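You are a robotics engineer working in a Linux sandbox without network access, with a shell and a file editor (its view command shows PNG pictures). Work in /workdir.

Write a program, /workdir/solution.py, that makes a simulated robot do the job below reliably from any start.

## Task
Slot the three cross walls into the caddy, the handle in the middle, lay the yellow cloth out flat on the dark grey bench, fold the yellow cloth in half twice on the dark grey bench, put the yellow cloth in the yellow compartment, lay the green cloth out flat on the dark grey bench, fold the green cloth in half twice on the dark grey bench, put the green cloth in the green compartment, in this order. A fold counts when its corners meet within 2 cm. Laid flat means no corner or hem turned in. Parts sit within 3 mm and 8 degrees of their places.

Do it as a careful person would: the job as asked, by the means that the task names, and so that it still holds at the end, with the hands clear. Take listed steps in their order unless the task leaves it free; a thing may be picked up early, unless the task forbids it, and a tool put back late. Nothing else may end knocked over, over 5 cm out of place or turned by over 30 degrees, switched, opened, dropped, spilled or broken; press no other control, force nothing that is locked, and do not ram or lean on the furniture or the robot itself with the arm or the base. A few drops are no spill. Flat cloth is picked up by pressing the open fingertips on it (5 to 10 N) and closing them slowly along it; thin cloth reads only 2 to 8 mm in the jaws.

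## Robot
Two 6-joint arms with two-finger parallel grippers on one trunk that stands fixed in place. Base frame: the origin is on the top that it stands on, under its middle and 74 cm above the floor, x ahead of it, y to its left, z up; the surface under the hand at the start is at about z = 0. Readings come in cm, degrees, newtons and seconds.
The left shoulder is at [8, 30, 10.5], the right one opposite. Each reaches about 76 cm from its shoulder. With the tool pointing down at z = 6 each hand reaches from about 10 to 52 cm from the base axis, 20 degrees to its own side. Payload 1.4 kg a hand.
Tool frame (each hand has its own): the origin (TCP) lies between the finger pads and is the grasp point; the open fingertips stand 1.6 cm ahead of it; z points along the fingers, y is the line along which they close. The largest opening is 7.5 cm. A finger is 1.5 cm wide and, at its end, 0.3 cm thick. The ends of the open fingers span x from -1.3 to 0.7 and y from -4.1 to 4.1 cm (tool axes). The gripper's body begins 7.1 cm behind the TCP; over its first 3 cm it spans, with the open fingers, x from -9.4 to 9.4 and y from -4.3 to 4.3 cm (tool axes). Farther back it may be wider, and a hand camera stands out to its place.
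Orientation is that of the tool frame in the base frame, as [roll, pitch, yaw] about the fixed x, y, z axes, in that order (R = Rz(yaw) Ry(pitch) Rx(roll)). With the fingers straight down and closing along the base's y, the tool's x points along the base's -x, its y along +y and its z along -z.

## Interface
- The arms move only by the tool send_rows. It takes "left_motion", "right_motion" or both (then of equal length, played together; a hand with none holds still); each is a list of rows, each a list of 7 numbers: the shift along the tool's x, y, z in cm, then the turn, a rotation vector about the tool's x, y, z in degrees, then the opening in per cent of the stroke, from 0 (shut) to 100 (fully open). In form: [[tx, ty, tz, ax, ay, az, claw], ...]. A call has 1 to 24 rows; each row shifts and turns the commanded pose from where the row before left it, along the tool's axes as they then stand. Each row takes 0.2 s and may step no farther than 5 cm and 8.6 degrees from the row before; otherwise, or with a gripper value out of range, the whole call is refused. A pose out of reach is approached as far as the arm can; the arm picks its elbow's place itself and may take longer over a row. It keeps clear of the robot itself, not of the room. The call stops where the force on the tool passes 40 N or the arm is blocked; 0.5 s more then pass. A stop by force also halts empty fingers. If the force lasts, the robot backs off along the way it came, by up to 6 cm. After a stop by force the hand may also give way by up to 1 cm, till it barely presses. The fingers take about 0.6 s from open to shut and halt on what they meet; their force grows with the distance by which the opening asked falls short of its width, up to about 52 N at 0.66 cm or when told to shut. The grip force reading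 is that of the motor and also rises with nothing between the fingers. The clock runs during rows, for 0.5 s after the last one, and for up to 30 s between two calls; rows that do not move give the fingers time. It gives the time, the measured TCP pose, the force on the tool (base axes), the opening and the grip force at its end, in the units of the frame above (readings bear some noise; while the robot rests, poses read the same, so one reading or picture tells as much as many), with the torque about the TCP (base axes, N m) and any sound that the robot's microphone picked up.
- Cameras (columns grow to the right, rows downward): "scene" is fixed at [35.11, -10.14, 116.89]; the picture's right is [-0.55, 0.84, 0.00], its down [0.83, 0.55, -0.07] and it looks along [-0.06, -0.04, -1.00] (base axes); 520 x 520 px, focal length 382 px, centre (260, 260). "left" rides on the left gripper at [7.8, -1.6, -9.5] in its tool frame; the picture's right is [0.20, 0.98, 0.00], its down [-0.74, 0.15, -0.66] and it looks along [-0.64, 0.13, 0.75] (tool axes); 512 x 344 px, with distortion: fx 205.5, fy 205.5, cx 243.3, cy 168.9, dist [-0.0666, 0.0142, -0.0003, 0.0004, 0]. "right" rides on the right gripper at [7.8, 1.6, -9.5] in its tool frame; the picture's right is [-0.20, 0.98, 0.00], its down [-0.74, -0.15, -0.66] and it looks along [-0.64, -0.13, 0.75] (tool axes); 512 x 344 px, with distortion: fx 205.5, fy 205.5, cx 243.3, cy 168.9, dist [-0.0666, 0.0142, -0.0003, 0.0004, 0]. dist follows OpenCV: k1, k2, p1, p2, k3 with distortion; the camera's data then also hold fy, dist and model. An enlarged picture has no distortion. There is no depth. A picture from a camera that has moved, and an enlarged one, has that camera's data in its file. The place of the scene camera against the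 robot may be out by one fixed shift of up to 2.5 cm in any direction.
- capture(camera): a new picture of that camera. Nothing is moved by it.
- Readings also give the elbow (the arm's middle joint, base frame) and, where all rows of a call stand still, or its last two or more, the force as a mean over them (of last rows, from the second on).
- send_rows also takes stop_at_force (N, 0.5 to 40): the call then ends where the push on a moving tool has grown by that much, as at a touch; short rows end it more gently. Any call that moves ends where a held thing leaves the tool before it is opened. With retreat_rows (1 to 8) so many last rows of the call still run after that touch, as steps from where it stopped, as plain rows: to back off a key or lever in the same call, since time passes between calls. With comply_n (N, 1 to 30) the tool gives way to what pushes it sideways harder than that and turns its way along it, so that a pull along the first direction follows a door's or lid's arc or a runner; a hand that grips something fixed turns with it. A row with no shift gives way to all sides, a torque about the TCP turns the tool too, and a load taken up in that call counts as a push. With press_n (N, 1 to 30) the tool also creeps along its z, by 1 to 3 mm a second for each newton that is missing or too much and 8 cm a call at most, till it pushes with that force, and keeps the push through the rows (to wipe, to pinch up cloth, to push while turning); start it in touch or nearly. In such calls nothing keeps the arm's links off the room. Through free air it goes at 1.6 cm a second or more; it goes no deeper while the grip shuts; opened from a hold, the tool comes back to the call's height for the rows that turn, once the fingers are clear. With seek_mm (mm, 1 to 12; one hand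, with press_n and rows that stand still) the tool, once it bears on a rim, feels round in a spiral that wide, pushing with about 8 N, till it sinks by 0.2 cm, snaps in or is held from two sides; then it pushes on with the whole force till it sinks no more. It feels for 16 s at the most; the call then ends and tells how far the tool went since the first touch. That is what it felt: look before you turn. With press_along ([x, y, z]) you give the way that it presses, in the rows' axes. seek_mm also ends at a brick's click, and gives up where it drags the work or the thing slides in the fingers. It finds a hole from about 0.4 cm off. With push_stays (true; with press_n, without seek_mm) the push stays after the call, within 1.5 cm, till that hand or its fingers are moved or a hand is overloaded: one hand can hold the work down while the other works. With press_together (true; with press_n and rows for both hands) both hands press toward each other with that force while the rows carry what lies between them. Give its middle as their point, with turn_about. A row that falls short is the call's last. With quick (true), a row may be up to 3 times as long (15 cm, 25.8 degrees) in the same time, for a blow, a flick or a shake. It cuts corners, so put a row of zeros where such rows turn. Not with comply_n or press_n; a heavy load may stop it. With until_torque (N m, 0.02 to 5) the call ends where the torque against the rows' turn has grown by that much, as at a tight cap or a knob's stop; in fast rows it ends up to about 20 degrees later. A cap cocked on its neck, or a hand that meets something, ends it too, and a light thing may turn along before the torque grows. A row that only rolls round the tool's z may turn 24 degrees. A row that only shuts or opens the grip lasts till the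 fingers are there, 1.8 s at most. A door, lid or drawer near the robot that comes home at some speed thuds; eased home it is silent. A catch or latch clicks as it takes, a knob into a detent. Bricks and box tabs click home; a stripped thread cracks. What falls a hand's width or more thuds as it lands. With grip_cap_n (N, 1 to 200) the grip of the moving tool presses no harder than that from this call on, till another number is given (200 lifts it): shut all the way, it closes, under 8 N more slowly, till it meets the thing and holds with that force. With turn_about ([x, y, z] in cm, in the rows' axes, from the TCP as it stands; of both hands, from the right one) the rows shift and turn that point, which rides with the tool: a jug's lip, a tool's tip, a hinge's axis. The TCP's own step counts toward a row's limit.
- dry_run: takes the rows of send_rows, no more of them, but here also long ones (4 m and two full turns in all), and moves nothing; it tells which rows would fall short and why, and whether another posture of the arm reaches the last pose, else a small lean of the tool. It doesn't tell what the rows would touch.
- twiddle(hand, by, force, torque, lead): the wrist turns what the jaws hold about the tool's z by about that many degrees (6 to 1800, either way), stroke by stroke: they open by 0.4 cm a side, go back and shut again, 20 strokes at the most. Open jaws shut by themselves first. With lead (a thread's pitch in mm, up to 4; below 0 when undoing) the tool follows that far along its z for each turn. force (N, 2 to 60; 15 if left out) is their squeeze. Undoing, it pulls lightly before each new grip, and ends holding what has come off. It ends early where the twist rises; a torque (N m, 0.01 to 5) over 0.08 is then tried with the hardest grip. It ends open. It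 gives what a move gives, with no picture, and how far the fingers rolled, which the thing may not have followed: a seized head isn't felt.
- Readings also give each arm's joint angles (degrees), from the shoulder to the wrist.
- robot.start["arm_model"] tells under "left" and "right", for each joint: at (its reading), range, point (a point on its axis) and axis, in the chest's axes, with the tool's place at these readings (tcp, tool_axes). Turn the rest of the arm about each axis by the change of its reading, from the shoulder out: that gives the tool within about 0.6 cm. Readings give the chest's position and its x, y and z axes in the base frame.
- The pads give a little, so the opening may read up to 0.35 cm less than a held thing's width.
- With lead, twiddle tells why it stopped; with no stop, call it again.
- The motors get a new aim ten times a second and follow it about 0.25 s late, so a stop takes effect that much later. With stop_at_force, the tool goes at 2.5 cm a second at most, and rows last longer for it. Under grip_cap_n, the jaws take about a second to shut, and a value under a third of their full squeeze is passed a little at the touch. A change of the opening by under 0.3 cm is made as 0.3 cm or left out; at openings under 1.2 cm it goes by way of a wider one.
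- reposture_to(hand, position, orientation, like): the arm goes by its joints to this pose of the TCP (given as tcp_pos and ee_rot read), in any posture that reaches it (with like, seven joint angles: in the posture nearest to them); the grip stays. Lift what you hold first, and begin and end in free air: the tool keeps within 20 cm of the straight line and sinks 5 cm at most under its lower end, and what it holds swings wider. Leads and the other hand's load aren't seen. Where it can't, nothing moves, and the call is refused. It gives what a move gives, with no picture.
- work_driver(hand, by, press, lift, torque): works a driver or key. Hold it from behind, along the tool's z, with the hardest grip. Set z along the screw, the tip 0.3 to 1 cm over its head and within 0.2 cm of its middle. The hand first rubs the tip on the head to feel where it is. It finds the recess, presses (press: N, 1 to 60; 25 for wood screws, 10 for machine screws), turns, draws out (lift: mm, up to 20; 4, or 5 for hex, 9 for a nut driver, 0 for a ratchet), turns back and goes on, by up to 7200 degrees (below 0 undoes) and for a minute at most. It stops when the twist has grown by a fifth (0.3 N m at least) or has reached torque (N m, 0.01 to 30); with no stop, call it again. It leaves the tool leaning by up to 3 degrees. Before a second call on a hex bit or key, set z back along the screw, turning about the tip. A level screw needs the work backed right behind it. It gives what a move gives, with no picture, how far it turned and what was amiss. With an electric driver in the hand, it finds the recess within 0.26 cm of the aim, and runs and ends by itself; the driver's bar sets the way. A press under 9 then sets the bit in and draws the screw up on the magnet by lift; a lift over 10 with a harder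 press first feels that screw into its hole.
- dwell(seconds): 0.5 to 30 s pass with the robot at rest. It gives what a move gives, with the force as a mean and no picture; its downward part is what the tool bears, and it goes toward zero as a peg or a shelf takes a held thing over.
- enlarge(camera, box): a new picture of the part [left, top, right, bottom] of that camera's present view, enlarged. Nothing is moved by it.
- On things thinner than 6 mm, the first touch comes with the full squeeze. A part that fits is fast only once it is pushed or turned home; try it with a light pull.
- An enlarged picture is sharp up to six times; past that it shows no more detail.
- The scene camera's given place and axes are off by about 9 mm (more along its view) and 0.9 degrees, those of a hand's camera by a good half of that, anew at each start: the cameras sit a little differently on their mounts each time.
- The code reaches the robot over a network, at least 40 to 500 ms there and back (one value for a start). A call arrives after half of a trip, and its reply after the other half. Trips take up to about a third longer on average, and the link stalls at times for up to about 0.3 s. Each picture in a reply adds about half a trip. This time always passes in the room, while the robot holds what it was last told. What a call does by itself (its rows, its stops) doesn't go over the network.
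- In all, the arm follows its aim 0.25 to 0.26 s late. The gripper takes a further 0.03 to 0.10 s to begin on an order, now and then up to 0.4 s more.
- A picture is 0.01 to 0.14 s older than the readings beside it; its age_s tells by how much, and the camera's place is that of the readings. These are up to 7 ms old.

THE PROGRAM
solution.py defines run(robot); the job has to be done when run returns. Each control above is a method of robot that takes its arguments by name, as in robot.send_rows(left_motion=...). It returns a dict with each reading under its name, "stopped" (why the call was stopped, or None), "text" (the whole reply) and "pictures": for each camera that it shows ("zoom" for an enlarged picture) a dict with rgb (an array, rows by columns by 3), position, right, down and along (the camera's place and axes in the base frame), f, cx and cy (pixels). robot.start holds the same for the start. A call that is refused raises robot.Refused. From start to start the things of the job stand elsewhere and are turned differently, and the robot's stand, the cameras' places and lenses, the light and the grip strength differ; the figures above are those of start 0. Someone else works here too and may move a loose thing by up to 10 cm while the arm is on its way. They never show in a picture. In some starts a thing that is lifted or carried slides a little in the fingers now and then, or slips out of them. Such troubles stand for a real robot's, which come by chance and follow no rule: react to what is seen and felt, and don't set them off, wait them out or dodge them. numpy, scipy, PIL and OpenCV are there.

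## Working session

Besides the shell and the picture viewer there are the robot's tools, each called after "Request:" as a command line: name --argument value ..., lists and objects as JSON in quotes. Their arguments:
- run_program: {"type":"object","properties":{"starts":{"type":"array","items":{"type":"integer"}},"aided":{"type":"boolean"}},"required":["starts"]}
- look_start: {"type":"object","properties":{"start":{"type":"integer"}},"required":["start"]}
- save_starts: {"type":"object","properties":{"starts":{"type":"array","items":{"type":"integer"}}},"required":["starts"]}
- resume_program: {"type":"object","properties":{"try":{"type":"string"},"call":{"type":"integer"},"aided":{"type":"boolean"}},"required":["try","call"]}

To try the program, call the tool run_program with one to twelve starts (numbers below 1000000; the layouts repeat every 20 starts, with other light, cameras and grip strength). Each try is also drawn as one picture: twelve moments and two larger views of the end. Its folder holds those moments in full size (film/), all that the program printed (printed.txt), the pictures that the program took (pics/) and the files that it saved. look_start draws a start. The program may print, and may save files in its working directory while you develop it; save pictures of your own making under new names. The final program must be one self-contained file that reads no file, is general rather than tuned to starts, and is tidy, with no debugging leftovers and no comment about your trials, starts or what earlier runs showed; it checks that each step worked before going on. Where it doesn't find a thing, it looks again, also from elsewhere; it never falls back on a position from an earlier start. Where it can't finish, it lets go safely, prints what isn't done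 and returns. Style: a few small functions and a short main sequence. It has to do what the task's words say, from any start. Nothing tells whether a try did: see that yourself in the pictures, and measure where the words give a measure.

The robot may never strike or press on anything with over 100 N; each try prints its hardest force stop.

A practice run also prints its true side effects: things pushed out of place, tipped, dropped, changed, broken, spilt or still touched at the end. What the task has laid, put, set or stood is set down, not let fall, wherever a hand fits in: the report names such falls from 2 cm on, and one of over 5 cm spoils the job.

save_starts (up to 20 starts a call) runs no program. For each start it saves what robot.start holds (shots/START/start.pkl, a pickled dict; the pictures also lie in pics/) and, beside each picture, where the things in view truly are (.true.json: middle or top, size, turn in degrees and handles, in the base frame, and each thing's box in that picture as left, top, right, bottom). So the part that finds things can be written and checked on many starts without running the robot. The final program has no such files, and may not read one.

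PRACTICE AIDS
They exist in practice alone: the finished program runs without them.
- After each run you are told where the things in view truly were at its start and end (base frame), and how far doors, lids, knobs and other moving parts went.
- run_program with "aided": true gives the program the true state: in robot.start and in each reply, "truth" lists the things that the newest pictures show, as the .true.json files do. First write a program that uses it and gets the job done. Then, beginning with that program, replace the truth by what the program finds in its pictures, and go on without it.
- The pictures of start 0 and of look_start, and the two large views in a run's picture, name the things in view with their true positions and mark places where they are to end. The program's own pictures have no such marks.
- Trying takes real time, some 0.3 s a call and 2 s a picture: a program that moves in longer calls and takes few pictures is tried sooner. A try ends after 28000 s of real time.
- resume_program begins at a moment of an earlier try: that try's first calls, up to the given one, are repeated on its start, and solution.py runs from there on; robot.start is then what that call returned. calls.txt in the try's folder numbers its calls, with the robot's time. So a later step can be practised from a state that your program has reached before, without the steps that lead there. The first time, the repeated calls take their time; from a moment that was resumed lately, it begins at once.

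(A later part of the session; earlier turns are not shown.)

```bash
cd /workdir && wc -l src/*.py && cat src/h_cloth.py
```

```text
   98 src/a_head.py
  216 src/b_arm.py
   99 src/c_view.py
  234 src/d_fit.py
   67 src/e_calibrate.py
  114 src/f_cell.py
  267 src/g_walls.py
  530 src/h_cloth.py
   50 src/i_main.py
  119 src/z_dev.py
 1794 total


# ---------------------------------------------------------------- seeing the cloths

SIDE, CELL = 28.2, .2
DIAGONALS = np.array([[1, 1, 0], [-1, 1, 0], [-1, -1, 0], [1, -1, 0.]])


class Patch(Placed):
    """A cloth's outline, with the rectangle round it. Its x lies as near to `toward` as it can, and across a strip."""

    def __init__(self, grid, mask, toward):
        points = self.points = grid[mask] * [1, 1, 0]
        self.area, self.depths = len(points) * CELL ** 2, CELL * ndimage.distance_transform_edt(mask)[mask]
        middle, size, angle = cv2.minAreaRect(np.float32(points[:, :2]))
        self.strip = max(size) > 1.5 * min(size)
        self.angle = toward + wrap(angle + 90 * (size[0] > size[1]) - toward, 180 if self.strip else 90)
        self.origin, self.axes = at(middle), turn(self.angle * UP)
        local = (points - self.origin) @ self.axes
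        self.size = np.ptp(local, axis=0)[:2] + CELL
        reach = local @ DIAGONALS.T
        self.corners = np.array([points[r > r.max() - CELL].mean(0) for r in reach.T]) + CELL / 2 * DIAGONALS @ self.axes.T

    @property
    def sides(self):
        return np.linalg.norm(self.corners - np.roll(self.corners, 1, 0), axis=1)

    @property
    def bow(self):
        """How far the cloth's middle lies off that of its corners, along x and y: away from a hem that is hollow."""
        return (self.points.mean(0) - self.corners.mean(0)) @ self.axes[:, :2]

    def filled(self, tip, radius):
        """The share of a disc round this point that the cloth covers: a quarter at a corner."""
        return (np.linalg.norm(self.points - tip, axis=1) < radius).sum() * CELL ** 2 / (np.pi * radius ** 2)

    def lies_flat(self, slack=1.):
        """Whether the outline lacks no more than `slack` of a side, and none of its corners is cut off."""
        return (self.area > (SIDE - .6 * slack) ** 2 and self.sides.min() > SIDE - slack
                and max(self.filled(corner, 2.5) for corner in self.corners) < .38)

    def neighbours(self):
        """The two neighbouring tips that look most like corners of the cloth, the left one first as seen from its middle."""
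        hull, found = cv2.approxPolyDP(cv2.convexHull(np.float32(self.points[:, :2])), .8, True)[:, 0], []
        for left, right in itertools.permutations(map(at, hull), 2):
            outward, span = unit(np.cross(left - right, UP)), dist(left, right)
            beyond = ((self.points - left) @ outward > 0).mean()
            blunt = sum(max(self.filled(tip, 5) - .26, 0) for tip in (left, right))
            found.append((blunt + beyond - .2 * outward[0] * self.area / SIDE ** 2 - min(span, SIDE) / 200
                          + max(13 - span, span - 30, 0), len(found), left, right))
        return min(found)[2:]


def cloth_patch(cell, view, colour, toward, least=40):
    """The largest patch of this colour on the bench, or None."""
    grid = ground_grid((-25, -102), (62, 2), CELL, .15)
    mask = view.sample(grid, tints(view)[colour]) > .5
    for body in (cell.caddy, cell.rest):
        mask &= ~within((grid - body.origin) @ body.axes, *(body.high.max(0)[:2] + 1.2)).astype(bool)
    labels, _ = ndimage.label(ndimage.binary_opening(mask, iterations=2))
    sizes = np.bincount(labels.ravel(), minlength=2)[1:]
    if sizes.max() * CELL ** 2 < least:
        return None
    return Patch(grid, ndimage.binary_fill_holes(labels == 1 + sizes.argmax()), toward)


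def see_cloth(cell, colour, expected, toward=0.):
    """The cloth from above, with the arms out of the way of the place where it is expected."""
    for _ in range(4):
        aside = expected[1] < -42
        cell.stand_aside(*((35, -5, 36) if aside else ()))
        view = cell.overhead(None if aside else expected + 24 * DIAGONALS)
        patch = cloth_patch(cell, view, colour, toward) or cloth_patch(cell, cell.overhead(), colour, toward)
        if patch is None:
            expected = at([30, -85 - expected[1]])
        elif (patch.origin[1] < -42) == aside and (aside or dist(patch.origin, expected) < 9):
            note(f'  see {colour} at {patch.origin[:2]} {patch.angle:.1f} size {patch.size} area {patch.area:.0f} bow {patch.bow} sides {patch.sides} fill {A(*[patch.filled(c, 2.5) for c in patch.corners])} {true_cloth(cell, colour, patch)}')  # dev
            keep_patch(view, patch)  # dev
            return patch
        else:
            expected = patch.origin
    raise Trouble(f'the {colour} cloth was not found')


def sight_hem(cell, view, colour, corner, outward, inward, inset, doubt=3.5, whole=True):
    """The point of the hem at `inset` from this corner, as a hand's picture shows it.
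    It is taken as expected where it is hidden or, if it has to be seen `whole`, at the picture's edge."""
    expected = corner + inset * inward
    grid = ground_grid(np.minimum(corner, expected) - doubt - 1, np.maximum(corner, expected) + doubt + 1, .1, .2)
    labels, _ = ndimage.label(ndimage.binary_opening(view.sample(grid, tints(view)[colour]) > .5))
    points = grid[labels == 1 + np.argmax(np.bincount(labels.ravel(), minlength=2)[1:])] * [1, 1, 0]
    if len(points) < 100:
        raise Lost(f'the {colour} cloth is not where it was')
    reach = points @ unit(outward - inward)
    tip = points[reach > reach.max() - .15].mean(0)
    band = points[abs((points - tip) @ inward - inset) < .5]
    found = tip + inset * inward + max((band - tip) @ outward, default=9) * outward
    ring = np.array([p + .5 * heading(a) for p in (tip, found) for a in range(0, 360, 45)])
    hidden = any((body.cast(view.origin, ring - view.origin)[0] < 1).any() for body in (cell.caddy, *cell.screens()))
    im = view.rgb.copy(); [cv2.circle(im, tuple(int(x) for x in view.pixels(p + .2 * UP)), 3, (255, 0, 255), 1) for p in (tip, found)]; keep_image(im, 's')  # dev
    note(f'   hem {(found - expected)[:2]} hidden {hidden} held {view.holds(view.pixels(ring)).all()}')  # dev
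    if hidden or whole and not view.holds(view.pixels(ring)).all():
        return expected
    if dist(tip, corner) > doubt:
        raise Lost(f'a corner of the {colour} cloth is not where it was')
    return found if dist(found, expected) < doubt + inset else expected


# ---------------------------------------------------------------- handling the cloths

PRESS, HELD, GENTLE = 8., .1, 3


def bear(arms, force):
    """Let the hands, which touch the bench, bear straight down with this force."""
    rows = {arm: [] for arm in arms}
    for arm in arms:
        for arm.push in np.linspace(arm.push, force, 5)[1:]:
            rows[arm] += arm.rows([(*arm.aim, arm.opening)])
    send(rows)


def pin(arm, pose, opening=0., force=6.):
    """Hold cloth down with the fingertips."""
    arm.move(*arm.route(*raised(pose, 2), 9, opening))
    arm.move(pose, step=.7)
    bear([arm], force)


def unpin(arm, *stops):
    bear([arm], 0)
    arm.move((at(arm.pose[0], 6),), *stops, step=2.5)


def press(spots, force=PRESS):
    """Bring open fingertips down on the bench at a pose for each arm, till both fingers of each hand bear."""
    drive({arm: [raised(pose, 1.5)] for arm, pose in spots.items()}, step=2)
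    settle(*spots, within=.15, tries=2)
    drive({arm: [pose] for arm, pose in spots.items()}, step=.5)
    for arm in spots: log(arm, 'touch')  # dev
    bear(spots, force)
    rolls, last = dict.fromkeys(spots, 1.2), dict.fromkeys(spots, 0.)
    for _ in range(6):
        plans = {}
        for arm in spots:
            (tip, axes), axis = arm.aim, unit(np.cross(UP, arm.aim[1][:, 1]))
            moment, lack = arm.read('moment') @ axis, force - arm.read('wrist_force')[2]
            log(arm, f'level {moment:.2f} push {arm.push:.1f}')  # dev
            roll = np.sign(moment) * (abs(moment) > .016 * arm.opening and rolls[arm] > .4)
            rolls[arm] /= 2 if roll * last[arm] < 0 else 1
            if roll or lack > 2.5:
                arm.push = min(arm.push + np.clip(lack / 3, 0, 1.5), force + 5)
                plans[arm], last[arm] = [(tip - .03 * UP, turn(roll * rolls[arm] * axis) @ axes)], roll or last[arm]
        if not plans:
            break
        drive(plans)


def pinch(spots, way, opening, force=PRESS, widths=(HELD, 2), stack=0.):
    """Gather cloth between pressed fingertips. Along `way` one finger sweeps while the other pins; with none, both sweep.
    Cloth that reads outside `widths` lacks a layer or has bunched, and is spread out again."""
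    press(spots, force)
    aims = {arm: arm.aim for arm in spots}

    def sweep(*stages, speed=.35, **how):
        for _ in range(3):
            try:
                return drive({arm: [(tip + (opening - max(width, 1)) / 2 * way,
                                     turn(np.degrees(stack / max(width, 2) - stack / opening) * np.cross(way, UP)) @ axes, width)
                                    for width in stages] for arm, (tip, axes) in aims.items()}, step=.5, grip=speed, **how)
            except Slipped:
                for arm in spots:
                    arm.opening = min(arm.opening, arm.width)
                bear(spots, force)
                stages = stages[-1:]

    sweep(*np.linspace(opening, 1.3, 4)[1:])
    sweep(0, speed=STROKE, grip_cap_n=GENTLE)
    sweep(0)
    for arm in spots: log(arm, 'pinched')  # dev
    held = {arm: (at(arm.pose[0], tip[2]), axes) for arm, (tip, axes) in spots.items()}
    taken = all(widths[0] <= arm.width <= widths[1] for arm in spots)
    bear(spots, 0)
    if not taken or min(arm.width for arm in spots) < HELD:
        tr('missed', spots)  # dev
        bear(spots, PRESS / 2)
        sweep(opening, speed=.7)
        bear(spots, 0)
        raise Lost('the fingers did not get all the layers')
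    return held


def take_hems(cell, colour, corners, way, inset, depth, **how):
    """Pinch up `depth` of the hem from which `way` leads into the cloth. Each arm has a corner and tool axes that face in from it."""
    inward, opening = {arm: unit(np.cross(axes[:, 1], UP)) for arm, (_, axes) in corners.items()}, depth + .7

    def over(arm, along, height):
        corner, axes = corners[arm]
        return arm.reaching(corner + along * inward[arm] + height * UP, arm.attitude(corner, axes))

    drive({arm: arm.route(*over(arm, inset - 5, 8), 10, opening) for arm in corners})
    drive({arm: [over(arm, inset - 1.3, 5.5)] for arm in corners})
    hems = {arm: sight_hem(cell, look(arm), colour, corner, -way, inward[arm], inset) for arm, (corner, _) in corners.items()}
    tr('before')  # dev
    held = pinch({arm: (hems[arm] + (depth - opening / 2) * way + (.05 + .6 * axes[:, 2] @ inward[arm]) * UP, axes)
                  for arm, (_, axes) in corners.items()}, way, opening, **how)
    tr('pinched', corners)  # dev
    return held


def haul(plans, **how):
    """Move hands that hold cloth; layers that settle in the fingers stop the robot, which then goes on."""
    for _ in range(4):
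        try:
            drive(plans, **how)
            plans = dict.fromkeys(plans, [])
        except Slipped:
            arm, stops = next(iter(plans.items()))
            nearest = int(np.argmin([np.linalg.norm(stop[0] - arm.aim[0]) for stop in stops]))
            plans = {arm: stops[nearest:] for arm, stops in plans.items()}
        if min(arm.width for arm in plans) < HELD:
            break
        if not any(plans.values()):
            return
    raise Slipped('the cloth is not in the fingers')


def along(spots, way, *steps):
    """Stops for each arm from its pose: so far along `way`, so high, and with the fingertips trailing by so many degrees."""
    return {arm: [(tip + ahead * way + height * UP, turn(tilt * np.cross(UP, way)) @ axes, *opening)
                  for ahead, height, tilt, *opening in steps] for arm, (tip, axes) in spots.items()}


def iron(hems, way):
    """Sweep a finger of each hand out to a pose on the hem, low enough to unroll it, and press it flat."""
    drive(along(hems, way, (-1.5, 1.5, -5), (.2, 1.5, -5)), step=.7)
    drive(along(hems, way, (.8, .6, -5), (.8, .3, -5)), step=.3)
    bear(hems, PRESS)
    send({arm: [arm.row(inverse(arm.base, *arm.command))] * 5 for arm in hems})
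    bear(hems, 0)
    drive(along(hems, way, (.8, 4.5, -5)), step=1.5)


def lay_hems(hems, way, depth, tilt=18):
    """Let go of hems that are held low, `depth` short of their poses, and smooth them out to there."""
    drive(along(hems, way, (1 - depth, 1.8, tilt, 3)), grip=.8)
    iron(hems, way)


def trail(patch, grip, path):
    """How far a cloth turns that is drawn along `path` by the point `grip`, given from its middle."""
    turned = 0.
    for step in np.diff(path, axis=0):
        turned += np.degrees(np.cross(turn(turned * UP) @ grip, step)[2] / (patch.size @ patch.size / 14 + grip @ grip))
    return turned


def drag(arm, path, by=0.):
    """Draw cloth along the path under shut fingertips, which turn by this angle on the way."""
    yaw = bearing(path.mean(0) - arm.base)
    poses = [arm.reaching(p, arm.attitude(p, tool(yaw + turned))) for p, turned in zip(path, np.linspace(-by / 2, by / 2, len(path)))]
    pin(arm, poses[0], force=4)
    arm.move(*poses[1:], step=1.8)
    unpin(arm)


def slide(cell, patch, goal, by):
    """Draw the cloth to the goal, by a point that leads and turns it by this angle on the way."""
    way, by, found = unit(goal - patch.origin), np.clip(by, -55, 55), []
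    inner = patch.points[patch.depths > min(3, .7 * patch.depths.max())]
    for grip in np.unique(inner.round(), axis=0) - patch.origin:
        path = np.linspace(patch.origin + grip, goal + turn(by * UP) @ grip, 10)
        if all(19 < dist(p, cell.right.base) < 58 for p in path):
            found.append((abs(trail(patch, grip, path) - by) - grip @ way + 20 * max(3 - grip @ way, 0), len(found), path))
    if not found:
        raise Trouble('the cloth is out of reach')
    note(f' slide {patch.origin} -> {goal} by {by:.0f} cost {min(found)[0]:.0f} path {min(found)[2][[0, -1], :2].ravel()}')  # dev
    drag(cell.right, min(found)[2], by)


def tug(cell, patch):
    """Draw the slack out of the cloth's shortest side, by its corner that is farther from the arm."""
    side = patch.sides.argmin()
    other, tip = sorted(patch.corners[[side - 1, side]], key=lambda corner: dist(corner, cell.right.base))
    outward = unit(tip - patch.origin)
    note(f' tug {tip}')  # dev
    drag(cell.right, tip - 4 * outward + np.outer([0, 1.6], unit(tip - other) + outward))


def swivel(cell, patch, goal, by):
    """Turn a cloth by this angle and bring it to the goal, under two pressed fingertips."""
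    arm, period = cell.right, 180 if patch.strip else 90
    yaw = patch.angle + period * round((bearing(patch.origin - arm.base) - by / 2 - patch.angle) / period)
    arm.move(*arm.route(patch.origin + 3 * UP, tool(yaw), 9, STROKE))
    press({arm: (patch.origin + .1 * UP, tool(yaw))})
    (start, axes), more = arm.aim, by * 1.04
    arm.move((at([(start[0] + goal[0]) / 2, min(start[1], goal[1])], start[2]), turn(.8 * more * UP) @ axes),
             (at(goal, start[2]), turn(more * UP) @ axes), step=1.2, spin=3)
    log(arm, f'swivelled {by:.0f}')  # dev
    unpin(arm)


def bring(cell, colour, patch, goal, angle, slack=2.):
    """Bring a folded cloth to the goal, with its outline's x at this angle; gives its outline there."""
    for _ in range(6):
        if dist(patch.origin, goal) < slack and abs(patch.angle - angle) < 4 * slack:
            break
        by = (angle - patch.angle) / (1 if abs(angle - patch.angle) < 110 else 2)
        swivel(cell, patch, goal, by)
        patch = see_cloth(cell, colour, goal, patch.angle + .8 * by)
    return patch


# ---------------------------------------------------------------- laying flat, folding and putting away


def spread(cell, colour, patch):
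    """Take the cloth by two neighbouring corners, draw it taut, lift it till it hangs and lay it down trailing."""
    arms, (left, right) = cell.arms, patch.neighbours()
    angle, place = bearing(np.cross(left - right, UP)), at([cell.right.base[0] + 37, cell.caddy.origin[1] - 29])
    note(f' spread {left} {right} angle {angle:.0f}'); DEV['F'] = (place, 0); keep_patch(DEV['view'], patch, [left, right])  # dev
    if abs(angle) > 15 or dist((left + right) / 2, place) > 5:
        by = np.clip(-angle, -100, 100)
        return swivel(cell, patch, place - turn(-angle * UP) @ ((left + right) / 2 - patch.origin), by)

    def line(x, span, lean):
        return {arm: (place + [x, arm.side * span / 2, 0], tool(-90 * arm.side, lean + 5 * arm.side)) for arm in arms}

    corners = {arm: (corner, tool(angle - 90 * arm.side, 30 + 5 * arm.side)) for arm, corner in zip(arms, (left, right))}
    held = take_hems(cell, colour, corners, -heading(angle), 2.2, 3.4 if patch.area > .55 * SIDE ** 2 else 5.2)
    haul(along(held, -X, (0, 4, 0)), step=1.4)
    for span in np.arange(min(dist(*[tip for tip, _ in held.values()]), SIDE - 4) - 1, SIDE - 1, 1.5):
        haul(along(line(-2, span, 30), -X, (0, 8, 0)), step=1.4)
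        taut = dist(*[arm.pose[0] for arm in arms])
        note(f'   span {span:.1f} taut {taut:.1f} w {[a.width for a in arms]}')  # dev
        if taut < span - 1:
            break
    haul(along(line(0, taut - .6, 30), -X, (-5, 20, 10), (-9, 30, 18)), step=2)
    tr('hung', arms); keep_image(cell.overhead().rgb, 'h')  # dev
    haul(along(line(3, taut - .6, 25), -X, (-3, 25.5, 18), (2, 23, 18), (13, 12, 15)), step=1.5)
    haul(along(line(-23.5, taut, 10), -X, (-5.3, 2.5, 12), (-3.3, 1.5, 12)), step=1.)
    lay_hems(line(-23.5, taut, 10), -X, 3.3, 12)
    drive(along(line(-23.5, taut + 6, 10), -X, (-10, 11, 0)), step=2.5)


def work_place(cell):
    """Where the cloths are folded: beside the caddy, in reach of both hands."""
    return at([cell.right.base[0] + 26.5, cell.caddy.origin[1] - 17.5 - SIDE / 2])


def lay_flat(cell, colour):
    """Bring the cloth, flat and square, to the work place. A hollow hem goes to the far side, to end on top of the fold."""
    goal, expected, toward, tugs = work_place(cell), at([25, -62]), 0., 0
    for attempt in range(18):
        patch = see_cloth(cell, colour, expected, toward)
        expected, toward, off = goal, 0., dist(patch.origin, goal)
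        by = 90 * (patch.bow[0] > 0) * np.sign(patch.bow[1]) - patch.angle
        try:
            if off > 11:
                if patch.origin[0] < goal[0] - 9 and patch.origin[1] < -36:
                    expected = at([goal[0], patch.origin[1] + 4])
                slide(cell, patch, expected, -patch.angle)
            elif patch.area > .8 * SIDE ** 2 and not patch.lies_flat(1.5) and tugs < 4:
                tugs += 1
                tug(cell, patch)
            elif not patch.lies_flat(2.3):
                tugs = 0
                spread(cell, colour, patch)
            elif off > 3 + attempt / 10 or abs(by) > 9 + attempt / 3:
                expected, toward, tugs = goal - 28 * Y, -by / 2, 0
                slide(cell, patch, expected, by / 2)
            else:
                return patch
        except (Lost, Stopped):
            note('RETRY lay_flat', repr(sys.exc_info()[1]))  # dev
            cell.let_go()
    raise Trouble(f'the {colour} cloth could not be laid flat')


def check_fold(patch, size):
    """The outline of a folded cloth, which is to have this size."""
    if (patch.size > np.add(size, 2.4)).any() or patch.area < .85 * np.prod(size):
        raise Lost('the fold is not even')
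    return patch


def fold_once(cell, colour, patch):
    """Pinch up the cloth's middle line at both ends, lift it till the halves hang together, and lay them down.
    Gives the strip, with its x toward the hems."""
    arms, way, opening = cell.arms, -patch.axes[:, 0], 5.
    inward = {arm: -arm.side * patch.axes[:, 1] for arm in arms}
    sides = dict(zip(arms, (patch.corners[[0, 1]], patch.corners[[3, 2]])))
    spots = {arm: (sides[arm].mean(0), tool(patch.angle - 90, lean)) for arm, lean in zip(arms, (20, 8))}

    def ends(arm, corners):
        view = look(arm)
        return [sight_hem(cell, view, colour, corner, end * way, inward[arm], .3) for corner, end in zip(corners, (-1, 1))]

    drive({arm: arm.route(*raised(spot, 9), 10, opening) for arm, spot in spots.items()})
    for arm in arms:
        spots[arm] = np.mean(ends(arm, sides[arm]), 0) + 1.7 * inward[arm] + .1 * UP, spots[arm][1]
    DEV['F'] = (patch.origin, patch.angle); tr('before')  # dev
    held = pinch(spots, 0 * way, opening, widths=(.155, .6))
    held = {arm: (tip - .3 * inward[arm], axes) for arm, (tip, axes) in held.items()}
    tr('pinched', arms[:1])  # dev
    hang = (SIDE - opening) / 2
    haul(along(held, way, (0, 4, 0), (0, 8, 4), (-3, hang + 1.5, 10), (-7, hang + 2.7, 12)), step=1.4)
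    tr('hung', arms[:1])  # dev
    haul(along(held, way, (2.5, hang - .6, 16), (6.5, hang - 3, 20), (11.5, 3, 20), (13.5, .8, 20)), step=1.2)
    tr('down', arms[:1])  # dev
    drive(along(held, way, (14.7, 1.2, 20, 3)), grip=.8)
    drive(along({arm: (tip - inward[arm], axes) for arm, (tip, axes) in held.items()}, way, (14.4, 7, 10), (6, 10, 5)), step=2)
    strip = see_cloth(cell, colour, patch.origin + 7 * way)
    tr('done')  # dev
    return check_fold(strip, (SIDE / 2, SIDE))


def take_end(cell, colour, strip, inset, depth):
    """Pinch up the strip's right end near its two corners, while the left hand pins the other end."""
    way, inward = -strip.axes[:, 1], -strip.axes[:, 0]
    pin(cell.left, (strip.corners[3] + 2.5 * inward - 2 * way + .1 * UP, tool(bearing(-way), 20)))
    try:
        return take_hems(cell, colour, {cell.right: (strip.corners[0], tool(bearing(inward), 5))}, way, inset, depth,
                         force=11, widths=(.26, .95), stack=.15)[cell.right]
    finally:
        unpin(cell.left)
        cell.stand_aside(right=None)


def fold_twice(cell, colour, patch):
    """Carry the strip's right end over and lay it on the left end, corners on corners."""
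    arm, inset, depth = cell.right, 4., 4.3
    for attempt in itertools.count():
        patch = bring(cell, colour, patch, work_place(cell), -180, 3)
        DEV['F'] = (patch.origin, patch.angle + 90)  # dev
        try:
            start, axes = take_end(cell, colour, patch, inset, depth)
            break
        except (Lost, Stopped):
            note('RETRY twice', repr(sys.exc_info()[1]))  # dev
            if attempt == 3:
                raise
            cell.let_go()
            patch = see_cloth(cell, colour, work_place(cell), -180)
    way, inward, corner = -patch.axes[:, 1], -patch.axes[:, 0], patch.corners[3]
    tr('unpinned', [arm])  # dev
    haul(along({arm: (start, axes)}, way, (2.2, 3.2, 3), (5.2, 6.4, 5), (8.2, 8.8, 7), (10.6, 9.6, 9)), step=1.4)
    for doubt, *steps in ((6, (-11, 9.4, 18), (-8.1, 7.6, 18)), (2.5, (-6, 5.5, 18), (-4.6, 3.1, 18)), (1.5, (-depth, 1.5, 18))):
        with contextlib.suppress(Lost):
            shift = sight_hem(cell, look(arm), colour, corner, way, inward, .3, doubt, whole=False) - .3 * inward - corner
            corner = corner + (shift if arm.aim[0][2] > 5 else shift @ way * way)  # low down, the fold no longer rolls sideways
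        tr(f'sight{doubt}')  # dev
        hem = {arm: (corner + (inset + .15) * inward, axes)}
        haul(along(hem, way, *steps), step=1.2)
    tr('down', [arm])  # dev
    lay_hems(hem, way, depth)
    edge = {arm: (corner + 1.5 * inward, axes)}
    drive(along(edge, way, (-7, 4.5, 0), (-7, 1.5, 0)), step=1.5)
    iron(edge, way)
    tr('ironed', [arm])  # dev
    arm.move((corner - 10 * way + inward + 11 * UP,), step=2.5)
    packet = see_cloth(cell, colour, patch.origin + 7 * way, bearing(-way))
    tr('done')  # dev
    return check_fold(packet, (SIDE / 2, SIDE / 2))


def blade(yaw, lean):
    """Tool axes with the fingers leaning toward `yaw`, one above the other."""
    return tool(yaw, lean) @ turn(-90 * UP)


def scoop(cell, patch, depth):
    """Push the cloth, fold first, onto the left hand's lower finger, and grip all its layers."""
    left, right, wide, gap = *cell.arms, 3.2, 1.7
    way, fold, axes = patch.axes[:, 0], patch.corners[[0, 3]].mean(0), blade(patch.angle + 180, 55)

    def jaws(height, opening):
        return fold + gap * way + height * UP - (opening / 2 + .3) * axes[:, 1], axes, opening

    left.move(*left.route(*jaws(1.5, wide)[:2], 14, wide))
    settle(left, tries=2)
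    left.move(jaws(0, wide), step=.4)
    bear([left], 3); log(left, 'down'); tr('before')  # dev
    pin(right, (fold - 5 * way + .3 * UP, tool(patch.angle, 15)), STROKE, 5)
    right.move((right.aim[0] + (gap + depth) * way,), step=.5); log(right, 'pushed'); tr('under', [left])  # dev
    unpin(right, (fold - 12 * way + 12 * UP,))
    bear([left], 0)
    left.move(jaws(.3, 0), (), grip=1)
    log(left, 'gripped'); tr('pinched', [left])  # dev
    if left.width < HELD:
        raise Lost('the fingers did not get the cloth')


def draw_in(cell, middle, yaw):
    """Draw the held cloth over the side of the caddy into the compartment round `middle`."""
    arm, way, end = cell.left, heading(yaw + 90), 5.2
    path = [(middle + ahead * way + height * UP, blade(yaw - 90, lean))
            for ahead, height, lean in ((-19, 11, 40), (-12, 13, 30), (end - 7.5, 10, 30), (end - 3.5, 6.5, 30), (end, 2.6, 30))]
    haul({arm: [raised(arm.aim, 3), *path[:3]]}, step=1.4, spin=4)
    DEV['F'] = (middle, yaw + 90)  # dev
    haul({arm: path[3:]}, step=1.2, spin=4)
    tip, axes = arm.aim
    arm.move((tip - .5 * axes[:, 1], axes, 1.8), (tip - .5 * axes[:, 1] - 6 * axes[:, 2],), grip=.8, step=1)
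    arm.move((at(arm.aim[0], 13),), step=2)


def put_in(cell, colour, patch):
    """Turn the cloth's fold toward its compartment and put it in."""
    stage(cell, colour, 'in', p=patch)  # dev
    cell.find_caddy()
    middle, yaw = cell.caddy.point((1 if colour == 'yellow' else -1) * PITCH / 2, 0, 0), wrap(bearing(cell.caddy.axes[:, 0]), 180)
    place = at([cell.right.base[0] + 24, cell.caddy.origin[1] - 31])
    angle = yaw - 270  # turning clockwise draws the top layer toward its corner
    for attempt in range(3):
        patch = bring(cell, colour, patch, place, angle)
        DEV['F'] = (patch.origin, patch.angle)  # dev
        try:
            scoop(cell, patch, 3 + .7 * attempt)
            draw_in(cell, middle, yaw)
        except (Lost, Stopped):
            note('RETRY put_in', repr(sys.exc_info()[1]))  # dev
            cell.let_go()
        cell.stand_aside()
        keep_image(cell.overhead(cell.caddy.corners()).rgb, 'e'); tr('done')  # dev
        patch = cloth_patch(cell, cell.overhead(place + 26 * DIAGONALS), colour, angle, 8)
        if patch is None:
            return
        if patch.area < .2 * SIDE ** 2:
            break
    raise Trouble(f'the {colour} cloth did not go into its compartment')
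```

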